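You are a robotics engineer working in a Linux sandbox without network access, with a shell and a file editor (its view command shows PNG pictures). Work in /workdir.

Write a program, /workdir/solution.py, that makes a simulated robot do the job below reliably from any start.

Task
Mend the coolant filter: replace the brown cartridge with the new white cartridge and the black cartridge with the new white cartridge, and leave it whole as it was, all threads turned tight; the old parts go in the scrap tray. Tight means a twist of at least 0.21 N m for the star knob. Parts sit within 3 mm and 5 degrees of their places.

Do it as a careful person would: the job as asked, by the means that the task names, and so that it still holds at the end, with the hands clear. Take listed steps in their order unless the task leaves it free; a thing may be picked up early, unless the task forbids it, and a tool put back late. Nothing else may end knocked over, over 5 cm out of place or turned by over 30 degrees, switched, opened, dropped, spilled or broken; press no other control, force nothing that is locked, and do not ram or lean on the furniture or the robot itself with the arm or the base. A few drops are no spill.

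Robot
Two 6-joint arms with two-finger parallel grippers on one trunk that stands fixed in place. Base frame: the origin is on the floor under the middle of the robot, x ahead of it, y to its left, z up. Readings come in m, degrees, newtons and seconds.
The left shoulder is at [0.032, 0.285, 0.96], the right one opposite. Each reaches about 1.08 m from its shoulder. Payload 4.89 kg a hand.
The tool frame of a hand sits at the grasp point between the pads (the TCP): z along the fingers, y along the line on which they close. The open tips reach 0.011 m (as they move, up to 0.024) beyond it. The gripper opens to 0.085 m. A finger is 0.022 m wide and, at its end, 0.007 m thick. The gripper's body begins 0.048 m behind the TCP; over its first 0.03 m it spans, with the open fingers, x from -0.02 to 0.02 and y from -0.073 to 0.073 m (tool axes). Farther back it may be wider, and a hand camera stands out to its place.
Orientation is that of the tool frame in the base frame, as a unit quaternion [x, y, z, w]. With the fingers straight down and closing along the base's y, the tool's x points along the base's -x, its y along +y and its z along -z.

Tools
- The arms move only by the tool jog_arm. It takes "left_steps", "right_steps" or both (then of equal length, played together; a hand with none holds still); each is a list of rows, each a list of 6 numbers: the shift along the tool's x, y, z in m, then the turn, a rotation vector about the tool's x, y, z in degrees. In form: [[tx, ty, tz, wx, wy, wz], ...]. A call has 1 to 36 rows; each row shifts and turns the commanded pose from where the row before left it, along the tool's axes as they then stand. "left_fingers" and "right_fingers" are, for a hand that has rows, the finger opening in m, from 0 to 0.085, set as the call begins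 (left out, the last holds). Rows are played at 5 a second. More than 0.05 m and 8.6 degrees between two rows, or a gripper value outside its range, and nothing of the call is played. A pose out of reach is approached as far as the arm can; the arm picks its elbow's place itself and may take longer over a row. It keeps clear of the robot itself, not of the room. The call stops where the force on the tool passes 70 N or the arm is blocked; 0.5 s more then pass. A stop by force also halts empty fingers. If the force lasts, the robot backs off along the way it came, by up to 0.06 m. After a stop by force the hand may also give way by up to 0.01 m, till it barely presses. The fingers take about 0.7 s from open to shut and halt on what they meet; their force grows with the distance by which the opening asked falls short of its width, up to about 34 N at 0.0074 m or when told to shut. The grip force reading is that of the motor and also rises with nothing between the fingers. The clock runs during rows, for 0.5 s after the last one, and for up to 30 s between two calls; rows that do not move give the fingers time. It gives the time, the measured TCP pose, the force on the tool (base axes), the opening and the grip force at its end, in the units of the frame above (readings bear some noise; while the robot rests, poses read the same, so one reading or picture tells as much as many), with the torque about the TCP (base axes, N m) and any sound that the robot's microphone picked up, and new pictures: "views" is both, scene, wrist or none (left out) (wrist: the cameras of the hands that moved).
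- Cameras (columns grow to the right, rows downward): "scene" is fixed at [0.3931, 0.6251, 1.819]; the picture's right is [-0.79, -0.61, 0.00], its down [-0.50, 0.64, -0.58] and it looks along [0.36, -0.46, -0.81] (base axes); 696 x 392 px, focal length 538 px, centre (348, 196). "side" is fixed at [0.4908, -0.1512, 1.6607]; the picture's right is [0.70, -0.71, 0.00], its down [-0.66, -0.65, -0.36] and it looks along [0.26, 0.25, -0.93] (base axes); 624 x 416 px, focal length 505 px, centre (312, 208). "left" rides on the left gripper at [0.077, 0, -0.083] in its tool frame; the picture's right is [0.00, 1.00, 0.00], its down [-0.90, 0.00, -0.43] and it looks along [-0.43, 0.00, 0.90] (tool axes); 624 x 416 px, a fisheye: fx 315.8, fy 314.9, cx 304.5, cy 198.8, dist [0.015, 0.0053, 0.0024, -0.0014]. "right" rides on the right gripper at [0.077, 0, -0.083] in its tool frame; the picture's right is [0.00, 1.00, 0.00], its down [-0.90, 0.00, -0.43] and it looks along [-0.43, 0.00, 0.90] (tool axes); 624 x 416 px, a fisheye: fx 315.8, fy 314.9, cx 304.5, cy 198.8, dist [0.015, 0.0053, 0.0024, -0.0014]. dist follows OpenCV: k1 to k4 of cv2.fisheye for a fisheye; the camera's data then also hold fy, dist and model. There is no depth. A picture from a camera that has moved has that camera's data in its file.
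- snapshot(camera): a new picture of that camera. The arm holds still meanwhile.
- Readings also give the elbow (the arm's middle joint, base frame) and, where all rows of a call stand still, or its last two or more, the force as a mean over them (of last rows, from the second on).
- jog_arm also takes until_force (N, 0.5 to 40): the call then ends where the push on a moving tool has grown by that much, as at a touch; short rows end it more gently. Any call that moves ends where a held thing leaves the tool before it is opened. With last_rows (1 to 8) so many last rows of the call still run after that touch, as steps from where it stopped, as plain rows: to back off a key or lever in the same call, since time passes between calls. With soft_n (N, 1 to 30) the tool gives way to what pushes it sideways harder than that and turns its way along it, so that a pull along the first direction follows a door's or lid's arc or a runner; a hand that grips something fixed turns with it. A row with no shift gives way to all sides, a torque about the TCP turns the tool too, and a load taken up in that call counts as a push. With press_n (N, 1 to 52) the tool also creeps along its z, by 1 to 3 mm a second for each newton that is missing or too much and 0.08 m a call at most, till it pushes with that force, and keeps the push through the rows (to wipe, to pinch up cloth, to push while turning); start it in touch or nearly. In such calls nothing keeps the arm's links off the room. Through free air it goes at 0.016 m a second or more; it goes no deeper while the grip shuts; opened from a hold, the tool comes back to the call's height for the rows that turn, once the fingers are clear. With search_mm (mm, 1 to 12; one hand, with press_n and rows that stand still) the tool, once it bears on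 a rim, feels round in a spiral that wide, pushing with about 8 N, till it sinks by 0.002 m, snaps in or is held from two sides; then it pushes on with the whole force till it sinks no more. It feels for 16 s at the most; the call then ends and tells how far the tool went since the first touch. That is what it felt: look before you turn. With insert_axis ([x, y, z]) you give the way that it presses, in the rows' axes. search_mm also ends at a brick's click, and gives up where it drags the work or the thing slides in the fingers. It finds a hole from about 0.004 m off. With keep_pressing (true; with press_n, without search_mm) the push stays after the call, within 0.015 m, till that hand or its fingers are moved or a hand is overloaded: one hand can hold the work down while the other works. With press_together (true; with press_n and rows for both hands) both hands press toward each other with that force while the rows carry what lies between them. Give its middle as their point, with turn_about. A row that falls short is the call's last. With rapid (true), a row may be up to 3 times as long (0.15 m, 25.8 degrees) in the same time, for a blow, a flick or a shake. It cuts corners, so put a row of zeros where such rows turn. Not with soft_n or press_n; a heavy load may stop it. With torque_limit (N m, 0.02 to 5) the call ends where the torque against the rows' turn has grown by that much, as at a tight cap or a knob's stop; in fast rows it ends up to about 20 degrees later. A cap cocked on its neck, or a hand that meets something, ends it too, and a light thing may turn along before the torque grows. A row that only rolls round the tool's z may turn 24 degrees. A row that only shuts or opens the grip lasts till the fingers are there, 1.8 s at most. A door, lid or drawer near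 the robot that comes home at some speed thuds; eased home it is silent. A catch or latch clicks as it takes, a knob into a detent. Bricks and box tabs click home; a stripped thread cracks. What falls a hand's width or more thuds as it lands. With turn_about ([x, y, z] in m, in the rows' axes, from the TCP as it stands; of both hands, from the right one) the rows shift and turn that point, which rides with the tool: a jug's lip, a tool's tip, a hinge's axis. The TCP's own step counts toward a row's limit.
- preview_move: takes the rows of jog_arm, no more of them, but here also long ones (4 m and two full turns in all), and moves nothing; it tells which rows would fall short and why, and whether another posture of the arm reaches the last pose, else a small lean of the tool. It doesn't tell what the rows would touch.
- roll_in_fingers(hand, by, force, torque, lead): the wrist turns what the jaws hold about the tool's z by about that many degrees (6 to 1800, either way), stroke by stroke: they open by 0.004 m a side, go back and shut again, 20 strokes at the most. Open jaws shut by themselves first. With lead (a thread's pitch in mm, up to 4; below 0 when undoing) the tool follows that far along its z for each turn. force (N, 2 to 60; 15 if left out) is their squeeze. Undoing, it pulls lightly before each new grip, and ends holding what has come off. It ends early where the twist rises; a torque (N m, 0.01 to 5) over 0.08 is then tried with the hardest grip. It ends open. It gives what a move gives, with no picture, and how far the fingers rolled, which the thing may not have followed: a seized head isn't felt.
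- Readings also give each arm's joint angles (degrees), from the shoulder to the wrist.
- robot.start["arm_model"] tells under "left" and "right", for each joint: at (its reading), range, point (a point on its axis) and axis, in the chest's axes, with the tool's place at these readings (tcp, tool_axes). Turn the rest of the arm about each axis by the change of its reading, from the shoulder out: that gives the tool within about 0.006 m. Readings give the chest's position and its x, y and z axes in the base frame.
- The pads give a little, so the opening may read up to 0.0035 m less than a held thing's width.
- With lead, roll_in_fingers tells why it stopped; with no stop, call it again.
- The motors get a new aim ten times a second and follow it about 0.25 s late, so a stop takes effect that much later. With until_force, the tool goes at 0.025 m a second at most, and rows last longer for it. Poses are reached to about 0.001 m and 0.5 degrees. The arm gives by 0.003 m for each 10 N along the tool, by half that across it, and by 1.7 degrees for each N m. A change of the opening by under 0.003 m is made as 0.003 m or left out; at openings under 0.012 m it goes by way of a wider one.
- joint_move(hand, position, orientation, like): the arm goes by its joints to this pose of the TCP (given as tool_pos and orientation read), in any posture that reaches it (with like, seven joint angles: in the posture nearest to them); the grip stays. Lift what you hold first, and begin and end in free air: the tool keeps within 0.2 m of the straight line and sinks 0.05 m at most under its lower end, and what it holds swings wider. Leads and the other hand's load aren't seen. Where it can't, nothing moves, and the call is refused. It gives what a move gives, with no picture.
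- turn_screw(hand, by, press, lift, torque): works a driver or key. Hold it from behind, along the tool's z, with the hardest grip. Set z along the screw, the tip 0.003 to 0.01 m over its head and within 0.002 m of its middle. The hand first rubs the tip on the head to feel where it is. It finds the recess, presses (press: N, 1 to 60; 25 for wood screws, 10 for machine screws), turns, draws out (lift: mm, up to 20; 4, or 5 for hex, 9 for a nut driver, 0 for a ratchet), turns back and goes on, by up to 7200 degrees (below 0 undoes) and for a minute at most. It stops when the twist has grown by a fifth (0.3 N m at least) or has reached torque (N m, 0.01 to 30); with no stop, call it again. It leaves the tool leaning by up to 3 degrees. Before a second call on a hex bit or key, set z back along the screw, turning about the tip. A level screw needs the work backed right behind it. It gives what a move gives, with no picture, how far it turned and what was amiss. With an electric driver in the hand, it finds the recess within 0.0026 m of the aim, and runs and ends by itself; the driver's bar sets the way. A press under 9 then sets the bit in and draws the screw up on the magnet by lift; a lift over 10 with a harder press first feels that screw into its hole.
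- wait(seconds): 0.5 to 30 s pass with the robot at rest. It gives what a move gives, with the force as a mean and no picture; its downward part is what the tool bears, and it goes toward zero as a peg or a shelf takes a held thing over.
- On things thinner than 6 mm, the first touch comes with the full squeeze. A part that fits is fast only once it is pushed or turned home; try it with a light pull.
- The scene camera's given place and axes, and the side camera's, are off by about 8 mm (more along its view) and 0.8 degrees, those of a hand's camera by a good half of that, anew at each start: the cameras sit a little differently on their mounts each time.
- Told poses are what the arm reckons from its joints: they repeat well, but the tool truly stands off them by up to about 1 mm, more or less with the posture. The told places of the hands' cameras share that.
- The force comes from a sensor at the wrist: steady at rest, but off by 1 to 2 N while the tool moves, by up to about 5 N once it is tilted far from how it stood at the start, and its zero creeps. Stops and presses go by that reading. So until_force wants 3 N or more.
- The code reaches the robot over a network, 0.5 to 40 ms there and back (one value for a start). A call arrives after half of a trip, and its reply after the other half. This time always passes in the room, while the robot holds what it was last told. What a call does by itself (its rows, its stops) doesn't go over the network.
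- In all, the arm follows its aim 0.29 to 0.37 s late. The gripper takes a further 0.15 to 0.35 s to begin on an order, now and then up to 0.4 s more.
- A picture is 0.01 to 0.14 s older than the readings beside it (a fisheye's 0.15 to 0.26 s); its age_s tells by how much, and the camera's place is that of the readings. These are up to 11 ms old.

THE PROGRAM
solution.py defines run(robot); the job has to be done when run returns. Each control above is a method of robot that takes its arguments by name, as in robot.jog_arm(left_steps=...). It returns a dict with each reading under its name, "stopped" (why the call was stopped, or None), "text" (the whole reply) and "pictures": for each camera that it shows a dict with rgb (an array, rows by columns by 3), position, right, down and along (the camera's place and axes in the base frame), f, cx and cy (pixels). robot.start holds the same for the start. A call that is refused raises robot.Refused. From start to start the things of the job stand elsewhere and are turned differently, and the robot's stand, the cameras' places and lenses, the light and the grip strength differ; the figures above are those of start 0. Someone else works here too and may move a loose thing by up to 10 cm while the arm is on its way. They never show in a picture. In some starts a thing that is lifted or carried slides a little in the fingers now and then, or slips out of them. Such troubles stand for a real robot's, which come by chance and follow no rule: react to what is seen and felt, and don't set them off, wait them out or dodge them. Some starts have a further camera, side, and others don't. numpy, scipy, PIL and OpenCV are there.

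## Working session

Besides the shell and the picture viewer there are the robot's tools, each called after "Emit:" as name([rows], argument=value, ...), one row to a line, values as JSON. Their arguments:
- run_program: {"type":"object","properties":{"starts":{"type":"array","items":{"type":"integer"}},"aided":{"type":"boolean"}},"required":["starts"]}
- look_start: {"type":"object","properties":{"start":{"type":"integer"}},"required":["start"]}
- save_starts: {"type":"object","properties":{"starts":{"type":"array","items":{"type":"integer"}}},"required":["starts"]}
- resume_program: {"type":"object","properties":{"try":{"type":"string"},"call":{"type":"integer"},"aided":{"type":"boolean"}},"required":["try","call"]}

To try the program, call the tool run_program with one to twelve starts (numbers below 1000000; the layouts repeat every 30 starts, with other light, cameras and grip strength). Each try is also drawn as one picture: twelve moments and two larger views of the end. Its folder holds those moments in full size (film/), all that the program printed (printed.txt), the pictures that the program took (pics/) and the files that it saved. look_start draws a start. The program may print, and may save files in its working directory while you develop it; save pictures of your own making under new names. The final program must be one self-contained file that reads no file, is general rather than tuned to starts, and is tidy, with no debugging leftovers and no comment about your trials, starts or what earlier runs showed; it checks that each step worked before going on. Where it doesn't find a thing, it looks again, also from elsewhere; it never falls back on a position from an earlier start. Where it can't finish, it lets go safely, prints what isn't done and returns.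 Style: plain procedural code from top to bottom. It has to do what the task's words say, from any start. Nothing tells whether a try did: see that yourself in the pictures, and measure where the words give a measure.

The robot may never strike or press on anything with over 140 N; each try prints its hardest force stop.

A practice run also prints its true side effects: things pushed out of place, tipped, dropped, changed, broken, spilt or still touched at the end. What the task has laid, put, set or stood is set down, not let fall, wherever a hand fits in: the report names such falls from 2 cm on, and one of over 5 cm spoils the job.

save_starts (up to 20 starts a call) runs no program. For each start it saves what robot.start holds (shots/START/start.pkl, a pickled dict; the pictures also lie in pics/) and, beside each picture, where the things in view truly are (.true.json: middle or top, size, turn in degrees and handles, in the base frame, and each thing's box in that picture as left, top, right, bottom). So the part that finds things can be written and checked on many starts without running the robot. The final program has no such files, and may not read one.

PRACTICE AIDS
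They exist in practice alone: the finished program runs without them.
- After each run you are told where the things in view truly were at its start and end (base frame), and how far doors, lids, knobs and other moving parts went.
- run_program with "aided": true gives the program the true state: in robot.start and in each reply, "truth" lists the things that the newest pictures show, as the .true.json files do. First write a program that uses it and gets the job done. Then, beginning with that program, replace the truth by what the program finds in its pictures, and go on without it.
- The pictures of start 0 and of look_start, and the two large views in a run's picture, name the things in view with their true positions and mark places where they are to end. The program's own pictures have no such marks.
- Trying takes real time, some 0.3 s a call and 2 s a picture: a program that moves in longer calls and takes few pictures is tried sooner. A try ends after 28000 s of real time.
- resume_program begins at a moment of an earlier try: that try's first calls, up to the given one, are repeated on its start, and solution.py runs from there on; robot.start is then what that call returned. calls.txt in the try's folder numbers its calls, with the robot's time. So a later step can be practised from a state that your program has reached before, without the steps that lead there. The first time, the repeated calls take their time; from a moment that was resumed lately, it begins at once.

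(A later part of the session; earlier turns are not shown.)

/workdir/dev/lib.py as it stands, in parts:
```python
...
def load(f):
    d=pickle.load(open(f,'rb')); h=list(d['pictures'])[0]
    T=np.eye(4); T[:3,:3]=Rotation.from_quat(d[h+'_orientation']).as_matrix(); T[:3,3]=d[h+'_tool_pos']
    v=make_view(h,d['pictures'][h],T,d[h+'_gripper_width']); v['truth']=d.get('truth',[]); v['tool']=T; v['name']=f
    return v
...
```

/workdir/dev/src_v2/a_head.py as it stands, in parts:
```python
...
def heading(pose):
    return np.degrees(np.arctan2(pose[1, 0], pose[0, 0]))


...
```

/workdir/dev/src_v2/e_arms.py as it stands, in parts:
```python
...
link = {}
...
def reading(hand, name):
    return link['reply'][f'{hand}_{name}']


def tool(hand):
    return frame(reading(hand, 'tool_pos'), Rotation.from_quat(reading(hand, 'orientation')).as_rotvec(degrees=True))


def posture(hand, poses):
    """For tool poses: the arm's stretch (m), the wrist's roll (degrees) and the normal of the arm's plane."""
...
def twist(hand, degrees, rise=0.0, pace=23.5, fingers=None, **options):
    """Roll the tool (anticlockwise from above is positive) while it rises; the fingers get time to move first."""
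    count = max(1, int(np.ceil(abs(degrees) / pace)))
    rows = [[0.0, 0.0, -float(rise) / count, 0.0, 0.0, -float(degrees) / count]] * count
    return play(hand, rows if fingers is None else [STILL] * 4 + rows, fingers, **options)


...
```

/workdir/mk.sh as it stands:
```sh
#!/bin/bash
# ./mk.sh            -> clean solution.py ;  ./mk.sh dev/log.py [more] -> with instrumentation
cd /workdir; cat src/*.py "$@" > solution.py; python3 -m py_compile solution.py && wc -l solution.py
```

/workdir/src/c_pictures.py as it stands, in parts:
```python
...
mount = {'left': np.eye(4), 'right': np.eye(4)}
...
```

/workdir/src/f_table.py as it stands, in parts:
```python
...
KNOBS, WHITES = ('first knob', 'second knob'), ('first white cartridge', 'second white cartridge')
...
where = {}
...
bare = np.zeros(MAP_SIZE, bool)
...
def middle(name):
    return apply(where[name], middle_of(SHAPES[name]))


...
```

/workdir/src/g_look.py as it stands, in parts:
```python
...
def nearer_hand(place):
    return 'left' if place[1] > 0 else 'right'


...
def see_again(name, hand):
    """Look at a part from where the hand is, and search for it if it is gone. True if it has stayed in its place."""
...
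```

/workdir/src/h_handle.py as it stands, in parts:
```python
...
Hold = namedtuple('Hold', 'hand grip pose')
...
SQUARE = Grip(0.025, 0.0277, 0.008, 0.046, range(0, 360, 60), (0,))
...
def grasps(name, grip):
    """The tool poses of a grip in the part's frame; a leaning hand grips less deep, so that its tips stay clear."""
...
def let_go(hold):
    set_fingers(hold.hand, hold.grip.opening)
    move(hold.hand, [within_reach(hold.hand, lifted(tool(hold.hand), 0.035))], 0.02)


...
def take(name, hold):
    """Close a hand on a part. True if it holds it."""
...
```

Emit:
run_program(starts=[86,87,88,89,90,91,92,93,94,95,96,97], aided=true)

```text
start 86: the program ran to its end; ended at 807 s after 325 calls; force stops 0; side effects: none; picture: runs/029_start86/film.png
truly, at the start (base frame, m): filter housing middle [0.871, -0.077, 0.793], turned -51.0 degrees; white cartridge middle [0.833, 0.15, 0.788], turned -95.0 degrees; white cartridge middle [0.908, 0.143, 0.788], turned -95.0 degrees; filter lid middle [0.871, -0.077, 0.835], turned -51.0 degrees; star knob middle [0.826, -0.021, 0.848], turned -51.0 degrees; star knob middle [0.916, -0.134, 0.848], turned -51.0 degrees; scrap tray top [0.807, -0.279, 0.746], turned -96.0 degrees; scrap tray middle [0.807, -0.279, 0.759], turned -96.0 degrees; blue hose plug middle [0.678, 0.41, 0.747], turned 170.0 degrees; yellow hose plug middle [0.706, 0.41, 0.747], turned 170.0 degrees; blue hose plug middle [0.734, 0.41, 0.747], turned 170.0 degrees; cartridge stand middle [0.871, 0.147, 0.749], turned -95.0 degrees; yellow hose plug middle [0.762, 0.41, 0.747], turned 170.0 degrees
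truly, at the end (base frame, m): filter housing middle [0.871, -0.078, 0.793], turned -52.0 degrees; white cartridge middle [0.851, -0.053, 0.799], turned -112.0 degrees; white cartridge middle [0.891, -0.103, 0.799], turned -112.0 degrees; filter lid middle [0.871, -0.078, 0.835], turned -51.0 degrees; star knob middle [0.826, -0.021, 0.848], turned 63.0 degrees; star knob middle [0.916, -0.134, 0.848], turned 31.0 degrees; brown cartridge middle [0.761, -0.25, 0.787], turned -60.0 degrees; black cartridge middle [0.857, -0.265, 0.787], turned -60.0 degrees; scrap tray top [0.807, -0.279, 0.746], turned -96.0 degrees; blue hose plug middle [0.678, 0.41, 0.747], turned 170.0 degrees; yellow hose plug middle [0.706, 0.41, 0.747], turned 170.0 degrees; blue hose plug middle [0.734, 0.41, 0.747], turned 170.0 degrees; yellow hose plug middle [0.762, 0.41, 0.747], turned 170.0 degrees
The filter is mended.

start 87: the program ran to its end; ended at 827 s after 329 calls; force stops 0; side effects: none; picture: runs/029_start87/film.png
truly, at the start (base frame, m): filter housing middle [0.797, 0.005, 0.793], turned -94.0 degrees; white cartridge middle [0.846, 0.215, 0.788], turned -86.0 degrees; white cartridge middle [0.922, 0.221, 0.788], turned -86.0 degrees; filter lid middle [0.797, 0.005, 0.835], turned -94.0 degrees; star knob middle [0.803, 0.077, 0.848], turned -94.0 degrees; star knob middle [0.792, -0.067, 0.848], turned -94.0 degrees; scrap tray top [0.84, -0.214, 0.746], turned -92.0 degrees; blue hose plug middle [0.728, 0.46, 0.747], turned 170.0 degrees; yellow hose plug middle [0.756, 0.46, 0.747], turned 170.0 degrees; blue hose plug middle [0.784, 0.46, 0.747], turned 170.0 degrees; yellow hose plug middle [0.812, 0.46, 0.747], turned 170.0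 degrees; blue hose plug middle [0.84, 0.46, 0.747], turned 170.0 degrees; yellow hose plug middle [0.868, 0.46, 0.747], turned 170.0 degrees; blue hose plug middle [0.896, 0.46, 0.747], turned 170.0 degrees; cartridge stand middle [0.884, 0.218, 0.749], turned -86.0 degrees; yellow hose plug middle [0.924, 0.46, 0.747], turned 170.0 degrees
truly, at the end (base frame, m): filter housing middle [0.794, 0.005, 0.793], turned -95.0 degrees; white cartridge middle [0.797, 0.037, 0.799], turned -109.0 degrees; white cartridge middle [0.791, -0.027, 0.799], turned -109.0 degrees; filter lid middle [0.794, 0.005, 0.835], turned -95.0 degrees; star knob middle [0.8, 0.077, 0.848], turned 20.0 degrees; star knob middle [0.789, -0.067, 0.848], turned 36.0 degrees; brown cartridge middle [0.795, -0.189, 0.787], turned -105.0 degrees; black cartridge middle [0.891, -0.194, 0.787], turned -106.0 degrees; scrap tray top [0.84, -0.214, 0.746], turned -92.0 degrees; blue hose plug middle [0.728, 0.46, 0.747], turned 170.0 degrees; yellow hose plug middle [0.756, 0.46, 0.747], turned 170.0 degrees
The filter is mended.

start 88: the program ran to its end; ended at 888 s after 344 calls; force stops 0; side effects: none; picture: runs/029_start88/film.png
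truly, at the start (base frame, m): filter housing middle [0.797, 0.011, 0.793], turned -65.0 degrees; white cartridge middle [0.887, 0.279, 0.788], turned -100.0 degrees; white cartridge middle [0.962, 0.267, 0.788], turned -100.0 degrees; filter lid middle [0.797, 0.011, 0.835], turned -65.0 degrees; star knob middle [0.767, 0.076, 0.848], turned -65.0 degrees; star knob middle [0.827, -0.054, 0.848], turned -65.0 degrees; scrap tray top [0.851, -0.21, 0.746], turned -79.0 degrees; blue hose plug middle [0.728, 0.51, 0.747], turned 170.0 degrees; yellow hose plug middle [0.756, 0.51, 0.747], turned 170.0 degrees; blue hose plug middle [0.784, 0.51, 0.747], turned 170.0 degrees; yellow hose plug middle [0.812, 0.51, 0.747], turned 170.0 degrees; cartridge stand middle [0.924, 0.273, 0.749], turned -100.0 degrees; blue hose plug middle [0.84, 0.51, 0.747], turned 170.0 degrees; yellow hose plug middle [0.868, 0.51, 0.747], turned 170.0 degrees; blue hose plug middle [0.896, 0.51, 0.747], turned 170.0 degrees; scrap tray middle [0.851, -0.21, 0.759], turned -79.0 degrees
truly, at the end (base frame, m): filter housing middle [0.797, 0.012, 0.793], turned -65.0 degrees; white cartridge middle [0.784, 0.041, 0.799], turned -125.0 degrees; white cartridge middle [0.811, -0.017, 0.799], turned -125.0 degrees; filter lid middle [0.797, 0.012, 0.835], turned -65.0 degrees; star knob middle [0.767, 0.077, 0.848], turned 5.0 degrees; star knob middle [0.827, -0.054, 0.848], turned 45.0 degrees; brown cartridge middle [0.799, -0.194, 0.787], turned -76.0 degrees; black cartridge middle [0.897, -0.181, 0.787], turned -75.0 degrees; scrap tray top [0.851, -0.21, 0.746], turned -79.0 degrees; blue hose plug middle [0.728, 0.51, 0.747], turned 170.0 degrees; yellow hose plug middle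 [0.756, 0.51, 0.747], turned 170.0 degrees; blue hose plug middle [0.784, 0.51, 0.747], turned 170.0 degrees
The lid has slipped out of the fingers. | The filter is mended.

start 89: the program ran to its end; ended at 890 s after 363 calls; force stops 0; side effects: none; picture: runs/029_start89/film.png
truly, at the start (base frame, m): filter housing middle [0.842, 0.034, 0.793], turned -141.0 degrees; white cartridge middle [0.856, 0.208, 0.788], turned -92.0 degrees; white cartridge middle [0.932, 0.206, 0.788], turned -92.0 degrees; filter lid middle [0.842, 0.034, 0.835], turned -141.0 degrees; star knob middle [0.898, 0.079, 0.848], turned -141.0 degrees; star knob middle [0.786, -0.011, 0.848], turned -141.0 degrees; scrap tray top [0.875, -0.188, 0.746], turned -93.0 degrees; blue hose plug middle [0.728, 0.51, 0.747], turned 170.0 degrees; yellow hose plug middle [0.756, 0.51, 0.747], turned 170.0 degrees; scrap tray middle [0.875, -0.188, 0.759], turned -93.0 degrees; cartridge stand middle [0.894, 0.207, 0.749], turned -92.0 degrees; blue hose plug middle [0.784, 0.51, 0.747], turned 170.0 degrees; yellow hose plug middle [0.812, 0.51, 0.747], turned 170.0 degrees; blue hose plug middle [0.84, 0.51, 0.747], turned 170.0 degrees
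truly, at the end (base frame, m): filter housing middle [0.843, 0.034, 0.793], turned -141.0 degrees; white cartridge middle [0.868, 0.053, 0.799], turned -96.0 degrees; white cartridge middle [0.818, 0.014, 0.799], turned -107.0 degrees; filter lid middle [0.843, 0.033, 0.835], turned -142.0 degrees; star knob middle [0.899, 0.078, 0.848], turned -65.0 degrees; star knob middle [0.787, -0.011, 0.848], turned -47.0 degrees; brown cartridge middle [0.829, -0.163, 0.787], turned -150.0 degrees; black cartridge middle [0.921, -0.213, 0.787], turned -165.0 degrees; scrap tray top [0.875, -0.188, 0.746], turned -93.0 degrees; blue hose plug middle [0.784, 0.51, 0.747], turned 170.0 degrees
The second white cartridge has slipped out of the fingers. | The filter is mended.

start 90: the program ran to its end; ended at 792 s after 334 calls; force stops 0; side effects: none; picture: runs/029_start90/film.png
truly, at the start (base frame, m): filter housing middle [0.799, 0.016, 0.793], turned -64.0 degrees; white cartridge middle [0.743, 0.261, 0.788], turned -122.0 degrees; white cartridge middle [0.808, 0.221, 0.788], turned -122.0 degrees; filter lid middle [0.799, 0.016, 0.835], turned -64.0 degrees; star knob middle [0.767, 0.081, 0.848], turned -64.0 degrees; star knob middle [0.831, -0.049, 0.848], turned -64.0 degrees; scrap tray top [0.758, -0.207, 0.746], turned -89.0 degrees; scrap tray middle [0.758, -0.207, 0.759], turned -89.0 degrees; cartridge stand middle [0.776, 0.241, 0.749], turned -122.0 degrees; blue hose plug middle [0.628, 0.51, 0.747], turned 170.0 degrees; yellow hose plug middle [0.656, 0.51, 0.747], turned 170.0 degrees; blue hose plug middle [0.684, 0.51, 0.747], turned 170.0 degrees; yellow hose plug middle [0.712, 0.51, 0.747], turned 170.0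 degrees
truly, at the end (base frame, m): filter housing middle [0.798, 0.017, 0.793], turned -64.0 degrees; white cartridge middle [0.785, 0.045, 0.799], turned -138.0 degrees; white cartridge middle [0.813, -0.012, 0.799], turned -140.0 degrees; filter lid middle [0.798, 0.017, 0.835], turned -63.0 degrees; star knob middle [0.766, 0.081, 0.848], turned 45.0 degrees; star knob middle [0.83, -0.048, 0.848], turned 69.0 degrees; brown cartridge middle [0.713, -0.186, 0.787], turned -75.0 degrees; black cartridge middle [0.803, -0.183, 0.787], turned -75.0 degrees; scrap tray top [0.758, -0.207, 0.746], turned -89.0 degrees; blue hose plug middle [0.628, 0.51, 0.747], turned 170.0 degrees; yellow hose plug middle [0.656, 0.51, 0.747], turned 170.0 degrees; blue hose plug middle [0.684, 0.51, 0.747], turned 170.0 degrees; yellow hose plug middle [0.712, 0.51, 0.747], turned 170.0 degrees; blue hose plug middle [0.74, 0.51, 0.747], turned 170.0 degrees; yellow hose plug middle [0.768, 0.51, 0.747], turned 170.0 degrees
The filter is mended.

start 91: the program ran to its end; ended at 835 s after 347 calls; force stops 0; side effects: none; picture: runs/029_start91/film.png
truly, at the start (base frame, m): filter housing middle [0.868, 0.011, 0.793], turned -65.0 degrees; white cartridge middle [0.763, 0.295, 0.788], turned -121.0 degrees; white cartridge middle [0.828, 0.256, 0.788], turned -121.0 degrees; filter lid middle [0.868, 0.011, 0.835], turned -65.0 degrees; star knob middle [0.838, 0.076, 0.848], turned -65.0 degrees; star knob middle [0.898, -0.054, 0.848], turned -65.0 degrees; scrap tray top [0.855, -0.209, 0.746], turned -84.0 degrees; scrap tray middle [0.855, -0.209, 0.759], turned -84.0 degrees; cartridge stand middle [0.796, 0.275, 0.749], turned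 -121.0 degrees; blue hose plug middle [0.678, 0.51, 0.747], turned 170.0 degrees; yellow hose plug middle [0.706, 0.51, 0.747], turned 170.0 degrees; blue hose plug middle [0.734, 0.51, 0.747], turned 170.0 degrees; yellow hose plug middle [0.762, 0.51, 0.747], turned 170.0 degrees; blue hose plug middle [0.79, 0.51, 0.747], turned 170.0 degrees
truly, at the end (base frame, m): filter housing middle [0.867, 0.01, 0.793], turned -66.0 degrees; white cartridge middle [0.853, 0.039, 0.799], turned -141.0 degrees; white cartridge middle [0.88, -0.019, 0.799], turned -140.0 degrees; filter lid middle [0.867, 0.01, 0.835], turned -65.0 degrees; star knob middle [0.837, 0.076, 0.848], turned 65.0 degrees; star knob middle [0.897, -0.055, 0.848], turned 50.0 degrees; brown cartridge middle [0.804, -0.189, 0.787], turned -90.0 degrees; black cartridge middle [0.901, -0.184, 0.787], turned -75.0 degrees; scrap tray top [0.855, -0.209, 0.746], turned -84.0 degrees; blue hose plug middle [0.678, 0.51, 0.747], turned 170.0 degrees; yellow hose plug middle [0.706, 0.51, 0.747], turned 170.0 degrees; blue hose plug middle [0.734, 0.51, 0.747], turned 170.0 degrees; yellow hose plug middle [0.762, 0.51, 0.747], turned 170.0 degrees; blue hose plug middle [0.79, 0.51, 0.747], turned 170.0 degrees
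The filter is mended.

start 92: the program ran to its end; ended at 808 s after 328 calls; force stops 0; side effects: none; picture: runs/029_start92/film.png
truly, at the start (base frame, m): filter housing middle [0.855, 0.031, 0.793], turned -70.0 degrees; white cartridge middle [0.792, 0.25, 0.788], turned -103.0 degrees; white cartridge middle [0.866, 0.232, 0.788], turned -103.0 degrees; filter lid middle [0.855, 0.031, 0.835], turned -70.0 degrees; star knob middle [0.83, 0.099, 0.848], turned -70.0 degrees; star knob middle [0.879, -0.036, 0.848], turned -70.0 degrees; scrap tray top [0.796, -0.208, 0.746], turned -99.0 degrees; cartridge stand middle [0.829, 0.241, 0.749], turned -103.0 degrees
truly, at the end (base frame, m): filter housing middle [0.854, 0.032, 0.793], turned -70.0 degrees; white cartridge middle [0.843, 0.061, 0.799], turned -114.0 degrees; white cartridge middle [0.865, 0.002, 0.799], turned -114.0 degrees; filter lid middle [0.854, 0.032, 0.835], turned -70.0 degrees; star knob middle [0.829, 0.099, 0.848], turned 29.0 degrees; star knob middle [0.879, -0.036, 0.848], turned 40.0 degrees; brown cartridge middle [0.75, -0.175, 0.787], turned -90.0 degrees; black cartridge middle [0.846, -0.192, 0.787], turned -75.0 degrees; scrap tray top [0.796, -0.208, 0.746], turned -99.0 degrees; blue hose plug middle [0.678, 0.51, 0.747], turned 170.0 degrees; yellow hose plug middle [0.706, 0.51, 0.747], turned 170.0 degrees; blue hose plug middle [0.734, 0.51, 0.747], turned 170.0 degrees; yellow hose plug middle [0.762, 0.51, 0.747], turned 170.0 degrees; blue hose plug middle [0.79, 0.51, 0.747], turned 170.0 degrees
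The filter is mended.

start 93: the program ran to its end; ended at 806 s after 330 calls; force stops 0; side effects: none; picture: runs/029_start93/film.png
truly, at the start (base frame, m): filter housing middle [0.712, 0.049, 0.793], turned -34.0 degrees; white cartridge middle [0.799, 0.256, 0.788], turned -81.0 degrees; white cartridge middle [0.874, 0.268, 0.788], turned -81.0 degrees; filter lid middle [0.712, 0.049, 0.835], turned -34.0 degrees; star knob middle [0.652, 0.09, 0.848], turned -34.0 degrees; star knob middle [0.772, 0.009, 0.848], turned -34.0 degrees; scrap tray top [0.715, -0.148, 0.746], turned -84.0 degrees; scrap tray middle [0.715, -0.148, 0.759], turned -84.0 degrees; blue hose plug middle [0.628, 0.51, 0.747], turned 170.0 degrees; yellow hose plug middle [0.656, 0.51, 0.747], turned 170.0 degrees; blue hose plug middle [0.684, 0.51, 0.747], turned 170.0 degrees; yellow hose plug middle [0.712, 0.51, 0.747], turned 170.0 degrees; blue hose plug middle [0.74, 0.51, 0.747], turned 170.0 degrees; cartridge stand middle [0.836, 0.262, 0.749], turned -81.0 degrees; yellow hose plug middle [0.768, 0.51, 0.747], turned 170.0 degrees; blue hose plug middle [0.796, 0.51, 0.747], turned 170.0 degrees
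truly, at the end (base frame, m): filter housing middle [0.711, 0.05, 0.793], turned -34.0 degrees; white cartridge middle [0.738, 0.031, 0.799], turned -93.0 degrees; filter lid middle [0.711, 0.05, 0.835], turned -35.0 degrees; star knob middle [0.652, 0.09, 0.848], turned 61.0 degrees; star knob middle [0.771, 0.009, 0.848], turned 64.0 degrees; brown cartridge middle [0.664, -0.129, 0.787], turned -44.0 degrees; black cartridge middle [0.76, -0.123, 0.787], turned -44.0 degrees; scrap tray top [0.715, -0.148, 0.746], turned -84.0 degrees; blue hose plug middle [0.628, 0.51, 0.747], turned 170.0 degrees; yellow hose plug middle [0.656, 0.51, 0.747], turned 170.0 degrees; blue hose plug middle [0.684, 0.51, 0.747], turned 170.0 degrees; yellow hose plug middle [0.712, 0.51, 0.747], turned 170.0 degrees; blue hose plug middle [0.74, 0.51, 0.747], turned 170.0 degrees; yellow hose plug middle [0.768, 0.51, 0.747], turned 170.0 degrees
The filter is mended.

start 94: the program ran to its end; ended at 940 s after 392 calls; force stops 0; side effects: none; picture: runs/029_start94/film.png
truly, at the start (base frame, m): filter housing middle [0.823, 0.066, 0.793], turned -89.0 degrees; white cartridge middle [0.773, 0.31, 0.788], turned -107.0 degrees; white cartridge middle [0.846, 0.288, 0.788], turned -107.0 degrees; filter lid middle [0.823, 0.066, 0.835], turned -89.0 degrees; star knob middle [0.822, 0.138, 0.848], turned -89.0 degrees; star knob middle [0.825, -0.006, 0.848], turned -89.0 degrees; scrap tray top [0.847, -0.13, 0.746], turned -87.0 degrees
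truly, at the end (base frame, m): filter housing middle [0.824, 0.066, 0.793], turned -89.0 degrees; white cartridge middle [0.823, 0.097, 0.799], turned -120.0 degrees; white cartridge middle [0.824, 0.033, 0.799], turned -129.0 degrees; filter lid middle [0.824, 0.066, 0.835], turned -89.0 degrees; star knob middle [0.823, 0.138, 0.848], turned 7.0 degrees; star knob middle [0.825, -0.006, 0.848], turned -6.0 degrees; brown cartridge middle [0.797, -0.109, 0.787], turned -104.0 degrees; black cartridge middle [0.86, -0.104, 0.787], turned -107.0 degrees; scrap tray top [0.847, -0.13, 0.746], turned -87.0 degrees; blue hose plug middle [0.678, 0.56, 0.747], turned 170.0 degrees; yellow hose plug middle [0.706, 0.56, 0.747], turned 170.0 degrees; blue hose plug middle [0.734, 0.56, 0.747], turned 170.0 degrees; yellow hose plug middle [0.762, 0.56, 0.747], turned 170.0 degrees
The black cartridge has slipped out of the fingers. | The second white cartridge has slipped out of the fingers. | The filter is mended.

start 95: the program ran to its end; ended at 785 s after 323 calls; force stops 0; side effects: none; picture: runs/029_start95/film.png
truly, at the start (base frame, m): filter housing middle [0.891, 0.084, 0.793], turned -100.0 degrees; white cartridge middle [0.864, 0.333, 0.788], turned -117.0 degrees; white cartridge middle [0.932, 0.299, 0.788], turned -117.0 degrees; filter lid middle [0.891, 0.084, 0.835], turned -100.0 degrees; star knob middle [0.903, 0.155, 0.848], turned -100.0 degrees; star knob middle [0.878, 0.013, 0.848], turned -100.0 degrees; scrap tray top [0.909, -0.151, 0.746], turned -84.0 degrees; blue hose plug middle [0.728, 0.56, 0.747], turned 170.0 degrees; yellow hose plug middle [0.756, 0.56, 0.747], turned 170.0 degrees; blue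 hose plug middle [0.784, 0.56, 0.747], turned 170.0 degrees; yellow hose plug middle [0.812, 0.56, 0.747], turned 170.0 degrees
truly, at the end (base frame, m): filter housing middle [0.89, 0.083, 0.793], turned -100.0 degrees; white cartridge middle [0.895, 0.115, 0.799], turned -130.0 degrees; white cartridge middle [0.884, 0.052, 0.799], turned -146.0 degrees; filter lid middle [0.89, 0.084, 0.835], turned -100.0 degrees; star knob middle [0.903, 0.154, 0.848], turned -17.0 degrees; star knob middle [0.876, 0.013, 0.848], turned -23.0 degrees; brown cartridge middle [0.858, -0.131, 0.787], turned -135.0 degrees; black cartridge middle [0.939, -0.127, 0.787], turned -119.0 degrees; scrap tray top [0.909, -0.151, 0.746], turned -84.0 degrees; blue hose plug middle [0.728, 0.56, 0.747], turned 170.0 degrees; yellow hose plug middle [0.756, 0.56, 0.747], turned 170.0 degrees; blue hose plug middle [0.784, 0.56, 0.747], turned 170.0 degrees
The filter is mended.

start 96: the program ran to its end; ended at 823 s after 333 calls; force stops 0; side effects: none; picture: runs/029_start96/film.png
truly, at the start (base frame, m): filter housing middle [0.7, 0.036, 0.793], turned -121.0 degrees; white cartridge middle [0.757, 0.277, 0.788], turned -99.0 degrees; white cartridge middle [0.832, 0.265, 0.788], turned -99.0 degrees; filter lid middle [0.7, 0.036, 0.835], turned -121.0 degrees; star knob middle [0.737, 0.097, 0.848], turned -121.0 degrees; star knob middle [0.662, -0.025, 0.848], turned -121.0 degrees; scrap tray top [0.737, -0.2, 0.746], turned -96.0 degrees; scrap tray middle [0.737, -0.2, 0.759], turned -96.0 degrees; cartridge stand middle [0.795, 0.271, 0.749], turned -99.0 degrees; blue hose plug middle [0.634, 0.51, 0.747], turned 170.0 degrees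; yellow hose plug middle [0.662, 0.51, 0.747], turned 170.0 degrees; yellow hose plug middle [0.606, 0.51, 0.747], turned 170.0 degrees; blue hose plug middle [0.69, 0.51, 0.747], turned 170.0 degrees; blue hose plug middle [0.578, 0.51, 0.747], turned 170.0 degrees; yellow hose plug middle [0.718, 0.51, 0.747], turned 170.0 degrees; blue hose plug middle [0.746, 0.51, 0.747], turned 170.0 degrees
truly, at the end (base frame, m): filter housing middle [0.7, 0.035, 0.793], turned -122.0 degrees; white cartridge middle [0.717, 0.062, 0.799], turned -107.0 degrees; white cartridge middle [0.683, 0.008, 0.799], turned -117.0 degrees; filter lid middle [0.7, 0.036, 0.835], turned -121.0 degrees; star knob middle [0.737, 0.097, 0.848], turned -20.0 degrees; star knob middle [0.662, -0.026, 0.848], turned -9.0 degrees; brown cartridge middle [0.694, -0.176, 0.787], turned -136.0 degrees; black cartridge middle [0.789, -0.185, 0.787], turned -135.0 degrees; scrap tray top [0.737, -0.2, 0.746], turned -96.0 degrees; blue hose plug middle [0.578, 0.51, 0.747], turned 170.0 degrees; yellow hose plug middle [0.606, 0.51, 0.747], turned 170.0 degrees; blue hose plug middle [0.634, 0.51, 0.747], turned 170.0 degrees; yellow hose plug middle [0.662, 0.51, 0.747], turned 170.0 degrees; blue hose plug middle [0.69, 0.51, 0.747], turned 170.0 degrees; yellow hose plug middle [0.718, 0.51, 0.747], turned 170.0 degrees; blue hose plug middle [0.746, 0.51, 0.747], turned 170.0 degrees
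The filter is mended.

start 97: the program ran to its end; ended at 836 s after 331 calls; force stops 0; side effects: none; picture: runs/029_start97/film.png
truly, at the start (base frame, m): filter housing middle [0.865, 0.005, 0.793], turned -69.0 degrees; white cartridge middle [0.811, 0.225, 0.788], turned -111.0 degrees; white cartridge middle [0.882, 0.198, 0.788], turned -111.0 degrees; filter lid middle [0.865, 0.005, 0.835], turned -69.0 degrees; star knob middle [0.84, 0.072, 0.848], turned -69.0 degrees; star knob middle [0.891, -0.063, 0.848], turned -69.0 degrees; scrap tray top [0.812, -0.196, 0.746], turned -89.0 degrees; scrap tray middle [0.812, -0.196, 0.759], turned -89.0 degrees
truly, at the end (base frame, m): filter housing middle [0.866, 0.004, 0.793], turned -69.0 degrees; white cartridge middle [0.854, 0.034, 0.799], turned -128.0 degrees; white cartridge middle [0.877, -0.025, 0.799], turned -129.0 degrees; filter lid middle [0.866, 0.005, 0.835], turned -69.0 degrees; star knob middle [0.84, 0.072, 0.848], turned 14.0 degrees; star knob middle [0.891, -0.063, 0.848], turned 63.0 degrees; brown cartridge middle [0.765, -0.177, 0.787], turned -90.0 degrees; black cartridge middle [0.857, -0.176, 0.787], turned -90.0 degrees; scrap tray top [0.812, -0.196, 0.746], turned -89.0 degrees; blue hose plug middle [0.728, 0.46, 0.747], turned 170.0 degrees; yellow hose plug middle [0.756, 0.46, 0.747], turned 170.0 degrees; blue hose plug middle [0.784, 0.46, 0.747], turned 170.0 degrees
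The filter is mended.
```

```bash
cd /workdir && grep -E "is_seated|insert" runs/029_start93/log.txt | cut -c1-200; for d in runs/029_start*; do echo $d $(grep -c -i "crack" $d/log.txt) $(grep -i -o -E "(heard|sound)[^,]{0,60}" $d/log.txt | sort | uniq -c | tr '\n' ';'); done; grep -A6 -B3 "> tighten" runs/029_start93/log.txt | cut -c1-220 | head -50; ls runs/029_start93 | head -20; head -c 1500 runs/029_start93/printed.txt
```

```text
 434.3 c191 . > insert l:0.016:[-0.0003 -0.0004 0.0903 y165.0 t179.4] [0.6861 0.0672 0.7580 y-4.0 t0.0] 0.0640
 444.7 c197 . < insert = True  q cpu0.0
 447.1 c199 . > is_seated first white cartridge [-0.0320 0.0000 0.0180 y0.0 t0.0] left
 447.9 c200 . < is_seated = True [0.6863 0.0673 0.7576 y-4.0 t0.3] ERR [ 0.2  0.1 -0.4] Ty-93.0 Tt0 q 0.59 0.65 cpu0.5
 504.8 c228 . > insert l:0.016:[-0.0017 -0.0005 0.0906 y165.0 t179.0] [0.7393 0.0317 0.7580 y-4.0 t0.0] 0.0640
 514.5 c234 . < insert = True  q cpu0.0
 517.0 c236 . > is_seated second white cartridge [0.0320 0.0000 0.0180 y0.0 t0.0] left
 517.8 c237 . < is_seated = True [0.7392 0.0312 0.7575 y-4.2 t0.3] ERR [ 1.1 -0.1 -0.5] Ty-93.0 Tt0 q 0.54 0.67 cpu0.4
 536.8 c248 . > insert l:0.058:[-0.0007 -0.0004 0.0197 y-179.8 t179.5] [0.7128 0.0495 0.8220 y-34.1 t0.0] 0.0240
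 548.1 c251 . < insert = True  q cpu0.0
 550.3 c253 . > is_seated lid [0.0000 0.0000 0.0820 y0.0 t0.0] left
 551.1 c254 . < is_seated = True [0.7124 0.0493 0.8221 y-34.3 t0.0] ERR [0.4 0.3 0.1] Ty-34.0 Tt0 q 0.66 0.66 cpu0.7
 565.2 c262 . > insert l:0.0277:[0.0005 0.0004 0.0413 y0.1 t179.8] [0.6526 0.0902 0.8390 y145.6 t0.0] 0.0070
 572.5 c268 . < insert = True  q cpu0.0
 670.1 c290 . > is_seated first knob [-0.0720 0.0000 0.0920 y0.0 t0.0] left
 670.9 c291 . < is_seated = True [0.6530 0.0902 0.8309 y60.9 t0.2] ERR [ 0.9  0.3 -1.6] Ty61.0 Tt0 q 0.63 0.62 cpu0.7
 695.1 c304 . > insert r:0.0277:[0.0007 -0.0004 0.0413 y60.0 t179.8] [0.7708 0.0086 0.8390 y145.4 t0.0] 0.0070
 699.2 c306 . < insert = True  q cpu0.0
 799.6 c327 . > is_seated second knob [0.0720 0.0000 0.0920 y0.0 t0.0] right
 800.4 c328 . < is_seated = True [0.7710 0.0083 0.8311 y63.8 t0.2] ERR [ 0.  -0.6 -1.4] Ty64.0 Tt0 q 0.66 0.59 cpu0.5
runs/029_start86 0
runs/029_start87 0
runs/029_start88 0
runs/029_start89 0
runs/029_start90 0
runs/029_start91 0
runs/029_start92 0
runs/029_start93 0
runs/029_start94 0
runs/029_start95 0
runs/029_start96 0
runs/029_start97 0
 640.0 c279 .. l 29 {'torque_limit': 0.15} [0.6522 0.0902 0.8755 y12.1 t179.9] F [-2.2, -0.4, 0.0] Tz 0.03 w 0.0275 
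 652.5 c281 .. l 30 {'torque_limit': 0.15} [0.6523 0.0903 0.8734 y12.0 t179.8] F [0.5, 0.1, -3.0] Tz -0.04 w 0.0275 
 663.9 c283 .. l 29 {'torque_limit': 0.15} [0.6520 0.0901 0.8751 y74.2 t180.0] F [0.5, 1.0, -0.1] Tz -0.19 w 0.0275 stopped in row 26 (left hand): the torque grew by the amount asked; the commanded pose is now the me
 663.9 c283 .. > tighten left
 667.9 c288 .. < tighten = True  q cpu0.0
 667.9 c288 . < run_down = True [0.6526 0.0902 0.8390 y145.6 t0.0] ERR [ -0.4   0.2 -22.5] Ty85.0 Tt0 q cpu0.2
 670.1 c290 . > is_seated first knob [-0.0720 0.0000 0.0920 y0.0 t0.0] left
 670.9 c291 ..  confirm housing (v35) = True [0.7123 0.0497 0.7400 y-34.5 t0.0] ERR [ 0.3 -0.3  0. ] Ty-34.0 Tt0 q 0.63 cpu0.5
 670.9 c291 . < is_seated = True [0.6530 0.0902 0.8309 y60.9 t0.2] ERR [ 0.9  0.3 -1.6] Ty61.0 Tt0 q 0.63 0.62 cpu0.7
 670.9 c291  > screw_on second knob [0.0720 0.0000 0.0920 y0.0 t0.0]
--
 769.1 c317 .. r 29 {'torque_limit': 0.15} [0.7706 0.0090 0.8731 y52.0 t179.9] F [-0.5, 0.1, 0.0] Tz -0.02 w 0.0275 
 782.3 c319 .. r 30 {'torque_limit': 0.15} [0.7707 0.0090 0.8748 y52.3 t179.7] F [-0.5, 0.1, -1.0] Tz -0.02 w 0.0275 
 794.2 c321 .. r 30 {'torque_limit': 0.15} [0.7706 0.0089 0.8753 y134.8 t180.0] F [-1.3, 0.0, 1.2] Tz -0.14 w 0.0275 stopped in row 24 (right hand): the torque grew by the amount asked; the commanded pose is now the m
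 794.2 c321 .. > tighten right
 797.4 c325 .. < tighten = True  q cpu0.0
 797.4 c325 . < run_down = True [0.7708 0.0086 0.8390 y145.4 t0.0] ERR [ -0.2   0.6 -22.5] Ty85.0 Tt0 q cpu0.1
 799.6 c327 . > is_seated second knob [0.0720 0.0000 0.0920 y0.0 t0.0] right
 800.4 c328 ..  confirm housing (v38) = True [0.7112 0.0492 0.7400 y-34.7 t0.0] ERR [ 0.2 -0.8  0. ] Ty-34.0 Tt0 q 0.66 cpu0.3
 800.4 c328 . < is_seated = True [0.7710 0.0083 0.8311 y63.8 t0.2] ERR [ 0.  -0.6 -1.4] Ty64.0 Tt0 q 0.66 0.59 cpu0.5
The filter is mended.
calls.txt
film
film.png
log.txt
pics
printed.txt
solution.py
v001.pkl
v002.pkl
v003.pkl
v004.pkl
v005.pkl
v006.pkl
v007.pkl
v008.pkl
v009.pkl
v010.pkl
v011.pkl
v012.pkl
v013.pkl
The filter is mended.
```

```bash
cd /workdir && tail -3 runs/029_start93/calls.txt | cut -c1-150; ls runs/029_start93/v0* | tail -1
cat > dev/retorque.py <<'EOF'

# ---- DEV: measure how tight the knobs are after the job
def _run(robot):
    link.update(robot=robot, reply=robot.start)
    s = _pk.load(open('/workdir/runs/029_start93/v038.pkl', 'rb')); where.update(s['where']); mount.update(s['mount'])
    bare.fill(True)
    for name, sign in zip(KNOBS, (-1, 1)):
        hand, poses = nearer_hand(middle(name)), grasps(name, SQUARE)
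        hold = Hold(hand, SQUARE, poses[np.argmin(np.abs(posture(hand, where[name] @ poses)[1]))])
        if not take(name, hold): print('no take'); continue
        out = []; h0 = heading(tool(hand))
        for k in range(14):
            twist(hand, sign * 1.0); link['reply'] = robot.wait(seconds=0.5)
            out.append((round(float(heading(tool(hand)) - h0), 1), reading(hand, 'ft_torque')[2]))
            if abs(out[-1][1]) > 0.55: break
        print('T', name, out)
        let_go(hold); see_again(name, hand)
EOF
./mk.sh dev/log.py dev/retorque.py
```

```text
328 800.4 s jog_arm
329 805.1 s jog_arm
330 806.3 s jog_arm
runs/029_start93/v038.pkl
1677 solution.py
```

Emit:
resume_program(try="029_start93", call=330, aided=true)

```text
start 93: the program ran to its end; ended at 876 s after 68 calls; force stops 0; side effects: none; picture: runs/030_start93/film.png
truly, at the start (base frame, m): filter housing middle [0.712, 0.049, 0.793], turned -34.0 degrees; white cartridge middle [0.799, 0.256, 0.788], turned -81.0 degrees; white cartridge middle [0.874, 0.268, 0.788], turned -81.0 degrees; filter lid middle [0.712, 0.049, 0.835], turned -34.0 degrees; star knob middle [0.652, 0.09, 0.848], turned -34.0 degrees; star knob middle [0.772, 0.009, 0.848], turned -34.0 degrees; scrap tray top [0.715, -0.148, 0.746], turned -84.0 degrees; scrap tray middle [0.715, -0.148, 0.759], turned -84.0 degrees; blue hose plug middle [0.628, 0.51, 0.747], turned 170.0 degrees; yellow hose plug middle [0.656, 0.51, 0.747], turned 170.0 degrees; blue hose plug middle [0.684, 0.51, 0.747], turned 170.0 degrees; yellow hose plug middle [0.712, 0.51, 0.747], turned 170.0 degrees; blue hose plug middle [0.74, 0.51, 0.747], turned 170.0 degrees; cartridge stand middle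 [0.836, 0.262, 0.749], turned -81.0 degrees; yellow hose plug middle [0.768, 0.51, 0.747], turned 170.0 degrees; blue hose plug middle [0.796, 0.51, 0.747], turned 170.0 degrees
truly, at the end (base frame, m): filter housing middle [0.711, 0.05, 0.793], turned -34.0 degrees; white cartridge middle [0.738, 0.031, 0.799], turned -93.0 degrees; filter lid middle [0.711, 0.05, 0.835], turned -35.0 degrees; star knob middle [0.652, 0.091, 0.848], turned 52.0 degrees; star knob middle [0.771, 0.009, 0.848], turned 78.0 degrees; brown cartridge middle [0.664, -0.129, 0.787], turned -44.0 degrees; black cartridge middle [0.76, -0.123, 0.787], turned -44.0 degrees; scrap tray top [0.715, -0.148, 0.746], turned -84.0 degrees; scrap tray middle [0.715, -0.148, 0.759], turned -84.0 degrees; cartridge stand middle [0.836, 0.262, 0.749], turned -81.0 degrees; coolant filter leaflet middle [1.073, 0.079, 0.873], turned -90.0 degrees
T first knob [(-0.7, 0.18), (358.4, 0.21), (357.4, 0.33), (356.3, 0.26), (355.4, 0.24), (354.5, 0.39), (353.7, | T second knob [(0.7, -0.18), (1.5, -0.1), (2.8, -0.1), (3.7, -0.19), (4.7, -0.11), (5.7, -0.18), (6.5, -0.16),
```

```bash
cd /workdir && grep "^T" runs/030_start93/log.txt; grep -n "Tz\|torque" dev/e*.py | head -20; ls runs | head -40
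```

```text
T first knob [(-0.7, 0.18), (358.4, 0.21), (357.4, 0.33), (356.3, 0.26), (355.4, 0.24), (354.5, 0.39), (353.7, 0.46), (352.5, 0.47), (351.7, 0.28), (350.7, 0.48), (349.8, 0.41), (349.0, 0.57)]
T second knob [(0.7, -0.18), (1.5, -0.1), (2.8, -0.1), (3.7, -0.19), (4.7, -0.11), (5.7, -0.18), (6.5, -0.16), (7.8, -0.14), (8.7, -0.08), (9.8, -0.12), (10.7, -0.13), (11.7, -0.04), (12.5, 0.0), (13.8, -0.06)]
dev/e2.py:25:        r = jog(h, [[0,0,0,0,0,-2.0]]); print(r['t'], r[h+'_ft_torque'], r[h+'_gripper_width'], r['stopped'])
dev/e2.py:31:        r = jog(h, [[0,0,-0.00125*22.5/360,0,0,-22.5]]*8); print(r['t'], r[h+'_tool_pos'], r[h+'_force'], r[h+'_ft_torque'], r[h+'_gripper_width'], r['stopped'])
dev/e8.py:28:        r = by(h, [0, 0, -0.00125*300/360, -300], fingers=0.0, pre=4, torque_limit=0.12, tag='turn')
dev/e8.py:34:        if abs(r[h+'_ft_torque'][2]) > 0.6: break
003_start0
004_start0
005_start0
006_start0
007_start0
008_start0
009_start0
009_start1
009_start2
009_start3
009_start4
009_start7
010_start0
010_start11
010_start2
010_start28
010_start5
011_start0
012_start25
012_start26
012_start28
012_start3
012_start5
013_start3
014_start0
014_start3
015_start3
016_start1
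016_start10
016_start12
016_start14
016_start20
016_start26
016_start28
016_start29
016_start5
016_start7
017_start1
017_start10
017_start26
```

```bash
cd /workdir && sed -n 20,40p dev/e8.py; sed -n 18,34p dev/e2.py; for r in 003 004 005 006 007 008; do echo == $r; grep -l "" runs/${r}_start0/printed.txt; wc -l runs/${r}_start0/printed.txt; head -c 200 runs/${r}_start0/solution.py | head -2; done; cat dev/base.py | head -60
```

```text
    go(h, [0.66, 0.15, 0.85, 0], fingers=0.044, quiet=True); go(h, [0.66, 0.15, 0.782]); grip(h, 0.0)
    go(h, [0.66, 0.15, 0.90], step=0.03); go(h, [*k, 0.90, 0], step=0.03); go(h, [*k, 0.90, 120])
    for off in ([0.004, 0], [0.003, 0], [0, 0.002], [0.0012, 0]):
        go(h, [*(k+off), 0.895], quiet=True)
        r = go(h, [*(k+off), 0.875], step=0.002, until_force=5, tag=f'knob {off}')
        tell(snap(h, 'k'), 'knob')
    by(h, [0, 0, -0.0015], post=2)
    for i in range(9):
        r = by(h, [0, 0, -0.00125*300/360, -300], fingers=0.0, pre=4, torque_limit=0.12, tag='turn')
        print(truth(snap(h, 'k'), 'knob')[0]['foot_top_z'])
        if r['stopped']: break
        by(h, [0, 0, 0, 300], fingers=0.042, pre=3, quiet=True)
    for i in range(14):
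        r = by(h, [0, 0, 0, -3], post=2, tag='tight')
        if abs(r[h+'_ft_torque'][2]) > 0.6: break
    grip(h, 0.044); by(h, [0, 0, 0.05]); tell(snap(h, 'k'), 'knob', 'lid', 'housing')
    move(h, [k[0], k[1], 0.93], down(yaw))
    for a in (30, 15, 90):
        move(h, [k[0], k[1], 0.874], down(yaw+a), fingers=0.045)
        grip(h, 0.0); grip(h, 0.045)
    move(h, [k[0], k[1], 0.874], down(yaw-90), fingers=0.045)
    grip(h, 0.0)
    for i in range(8):
        r = jog(h, [[0,0,0,0,0,-2.0]]); print(r['t'], r[h+'_ft_torque'], r[h+'_gripper_width'], r['stopped'])
    r = jog(h, [[0,0,-0.00125*20.5/360,0,0,-20.5]]*8); brief(r)
    for i in range(14):
        grip(h, 0.042)
        r = jog(h, [[0,0,0,0,0,22.5]]*8); 
        grip(h, 0.0)
        r = jog(h, [[0,0,-0.00125*22.5/360,0,0,-22.5]]*8); print(r['t'], r[h+'_tool_pos'], r[h+'_force'], r[h+'_ft_torque'], r[h+'_gripper_width'], r['stopped'])
        if i >= 7:
            r = jog(h, [[0,0,-0.002,0,0,0],[0]*6,[0]*6]); print('  pull', r['t'], r[h+'_tool_pos'], r[h+'_force'], r['stopped'])
            if abs(r[h+'_force'][2]) < 2: break
== 003
runs/003_start0/printed.txt
19 runs/003_start0/printed.txt
import numpy as np, pickle
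from scipy.spatial.transform import Rotation as Rot
== 004
runs/004_start0/printed.txt
67 runs/004_start0/printed.txt
import numpy as np, pickle
from scipy.spatial.transform import Rotation as Rot
== 005
runs/005_start0/printed.txt
80 runs/005_start0/printed.txt
import numpy as np, pickle
from scipy.spatial.transform import Rotation as Rot
== 006
runs/006_start0/printed.txt
98 runs/006_start0/printed.txt
import numpy as np, pickle
from scipy.spatial.transform import Rotation as Rot
== 007
runs/007_start0/printed.txt
73 runs/007_start0/printed.txt
import numpy as np, pickle
from scipy.spatial.transform import Rotation as Rot
== 008
runs/008_start0/printed.txt
43 runs/008_start0/printed.txt
import numpy as np, pickle
from scipy.spatial.transform import Rotation as Rot
import numpy as np, pickle
from scipy.spatial.transform import Rotation as Rot
S = {}
CMD = {}
def upd(r):
    S['r'] = r
    return r
def axes(q):
    return Rot.from_rotvec(np.radians([q[5], -q[4], 0])).as_matrix() @ Rot.from_euler('z', q[3], degrees=True).as_matrix() @ np.diag([-1., 1, -1])
def measured(h, near=0.0):
    r = S['r']; R = Rot.from_quat(r[h+'_orientation']).as_matrix()
    z = R[:, 2]; s = np.hypot(z[0], z[1])
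    lean = np.degrees(np.arctan2(s, -z[2]))*z[:2]/max(s, 1e-9)
    Y = Rot.from_rotvec(np.radians([lean[1], -lean[0], 0])).as_matrix().T @ R
    yaw = np.degrees(np.arctan2(-Y[0, 1], Y[1, 1]))
    return np.array([*r[h+'_tool_pos'], near+(yaw-near+180) % 360-180, *lean])
def init(robot):
    S['robot'] = robot; upd(robot.start if 'left_tool_pos' in robot.start else robot.wait(seconds=0.5))
    for h in ('left', 'right'):
        j = S['r'][h+'_joint angles']
        CMD[h] = measured(h, j[6]-j[0] if h == 'left' else j[0]-j[6])
def go(h, q, fingers=None, step=0.045, pre=0, post=0, quiet=False, tag='', **kw):
    q0 = CMD[h]; q = np.array([*q, *q0[len(q):]], float); d = q-q0
    roll = np.abs(d[4:]).max() < 1e-6 and np.linalg.norm(d[:2]) < 1e-6 and abs(d[2]) < 0.003
    n = int(np.ceil(max(np.linalg.norm(d[:3])/step, (abs(d[3])+np.linalg.norm(d[4:]))/(kw.pop('turn', 23.5) if roll else 8.3))))
    rows = [[0.]*6]*pre
    for i in range(n):
        a, b = q0+d*i/n, q0+d*(i+1)/n; A = axes(a)
        rows.append([*map(float, A.T @ (b-a)[:3]), *map(float, Rot.from_matrix(A.T @ axes(b)).as_rotvec(degrees=True))])
    rows += [[0.]*6]*post
    if not rows: rows = [[0.]*6]
    if fingers is not None: kw[h+'_fingers'] = fingers
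    for i in range(0, len(rows), 36):
        r = upd(S['robot'].jog_arm(**{h+'_steps': rows[i:i+36]}, **kw))
        if r['stopped']: break
    m = measured(h, q[3] if not r['stopped'] else (q0[3]+q[3])/2)
    CMD[h] = q
    if r['stopped']:
        if "row's line" in r['stopped'] and np.linalg.norm(d[:3]) > 0.003: CMD[h] = q0+d*((m-q0)[:3] @ d[:3])/(d[:3] @ d[:3])
        else: CMD[h] = m
    elif 'press_n' in kw: CMD[h] = q.copy(); CMD[h][2] = m[2]
    e = m-CMD[h]
    extra = [l for l in r['text'].split('\n') if not l.startswith(('left_', 'right_', 'chest', 't:', 'stopped')) and 'joints allow' not in l]
    if not quiet or extra: print(f"{r['t']:.1f} {tag} {h[0]} at {m[:3].round(4)} {m[3]:.1f} e {(e[:3]*1000).round(1)} {e[3:].round(1)} F {r.get(h+'_mean force', r[h+'_force'])} Tz {r[h+'_ft_torque'][2]} w {r[h+'_gripper_width']} {(r['stopped'] or '')[:130]}", *extra)
    return r
def by(h, d, **kw):
    return go(h, CMD[h]+np.array([*d, *[0]*(6-len(d))]), **kw)
def grip(h, w, **kw):
    return by(h, [0], fingers=w, tag='grip', **kw)
def snap(h, name):
    r = {**S['r'], **S['robot'].snapshot(camera=h)}
    pickle.dump(r, open(name+'.pkl', 'wb'))
    return r
def truth(r, name):
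    return [t for t in r['truth'] if name in t['name'] and 'centre' in t]
def tell(r, *names):
    for n in names:
        for t in truth(r, n): print('   T', t['name'], t['centre'], t['size'], t['yaw'], t['tilt'], t['foot_top_z'])
```

```bash
cd /workdir && python3 - <<'EOF'
import pickle
s=pickle.load(open('runs/030_start93/v001.pkl','rb'))
print(s['text'][:1500]); print([k for k in s])
EOF
```

```text
t: 810.5
left_tool_pos: [0.6517, 0.0909, 0.9168]
left_orientation: [-0.006, 1.0, -0.002, 0.002]
left_force: [1.0, 1.8, -0.3]
left_mean force: [1.25, 1.5, -0.36]
left_ft_torque: [-0.26, 0.15, -0.01]
left_gripper_width: 0.0464
left_gripper_force: 0.0
left_joint angles: [17.6, 29.6, 0.0, 86.3, 116.1, 89.8, 18.3]
left_elbow: [0.2581, 0.3501, 1.3301]
right_tool_pos: [0.4507, -0.5003, 1.0401]
right_orientation: [0.268, 0.963, 0.001, 0.001]
right_force: [-0.6, 0.6, 0.3]
right_mean force: [-0.62, 0.51, 0.39]
right_ft_torque: [-0.05, -0.12, 0.01]
right_gripper_width: 0.0464
right_gripper_force: 0.0
right_joint angles: [-31.3, -14.5, 0.0, 117.7, 103.2, 89.9, -0.2]
right_elbow: [-0.0268, -0.359, 1.3709]
left joints allow a turn about the tool's z of: [190.0, -150.0]
chest position: [0.0, 0.0, 0.9599]
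chest axes: [[1.0, 0.0, 0.0], [0.0, 1.0, 0.0], [0.0, 0.0, 1.0]]
['stopped', 'text', 't', 'left_tool_pos', 'left_orientation', 'left_force', 'left_mean force', 'left_ft_torque', 'left_gripper_width', 'left_gripper_force', 'left_joint angles', 'left_elbow', 'right_tool_pos', 'right_orientation', 'right_force', 'right_mean force', 'right_ft_torque', 'right_gripper_width', 'right_gripper_force', 'right_joint angles', 'right_elbow', "left joints allow a turn about the tool's z of", 'chest position', 'chest axes', 'truth', 'pictures', 'where', 'mount']
```

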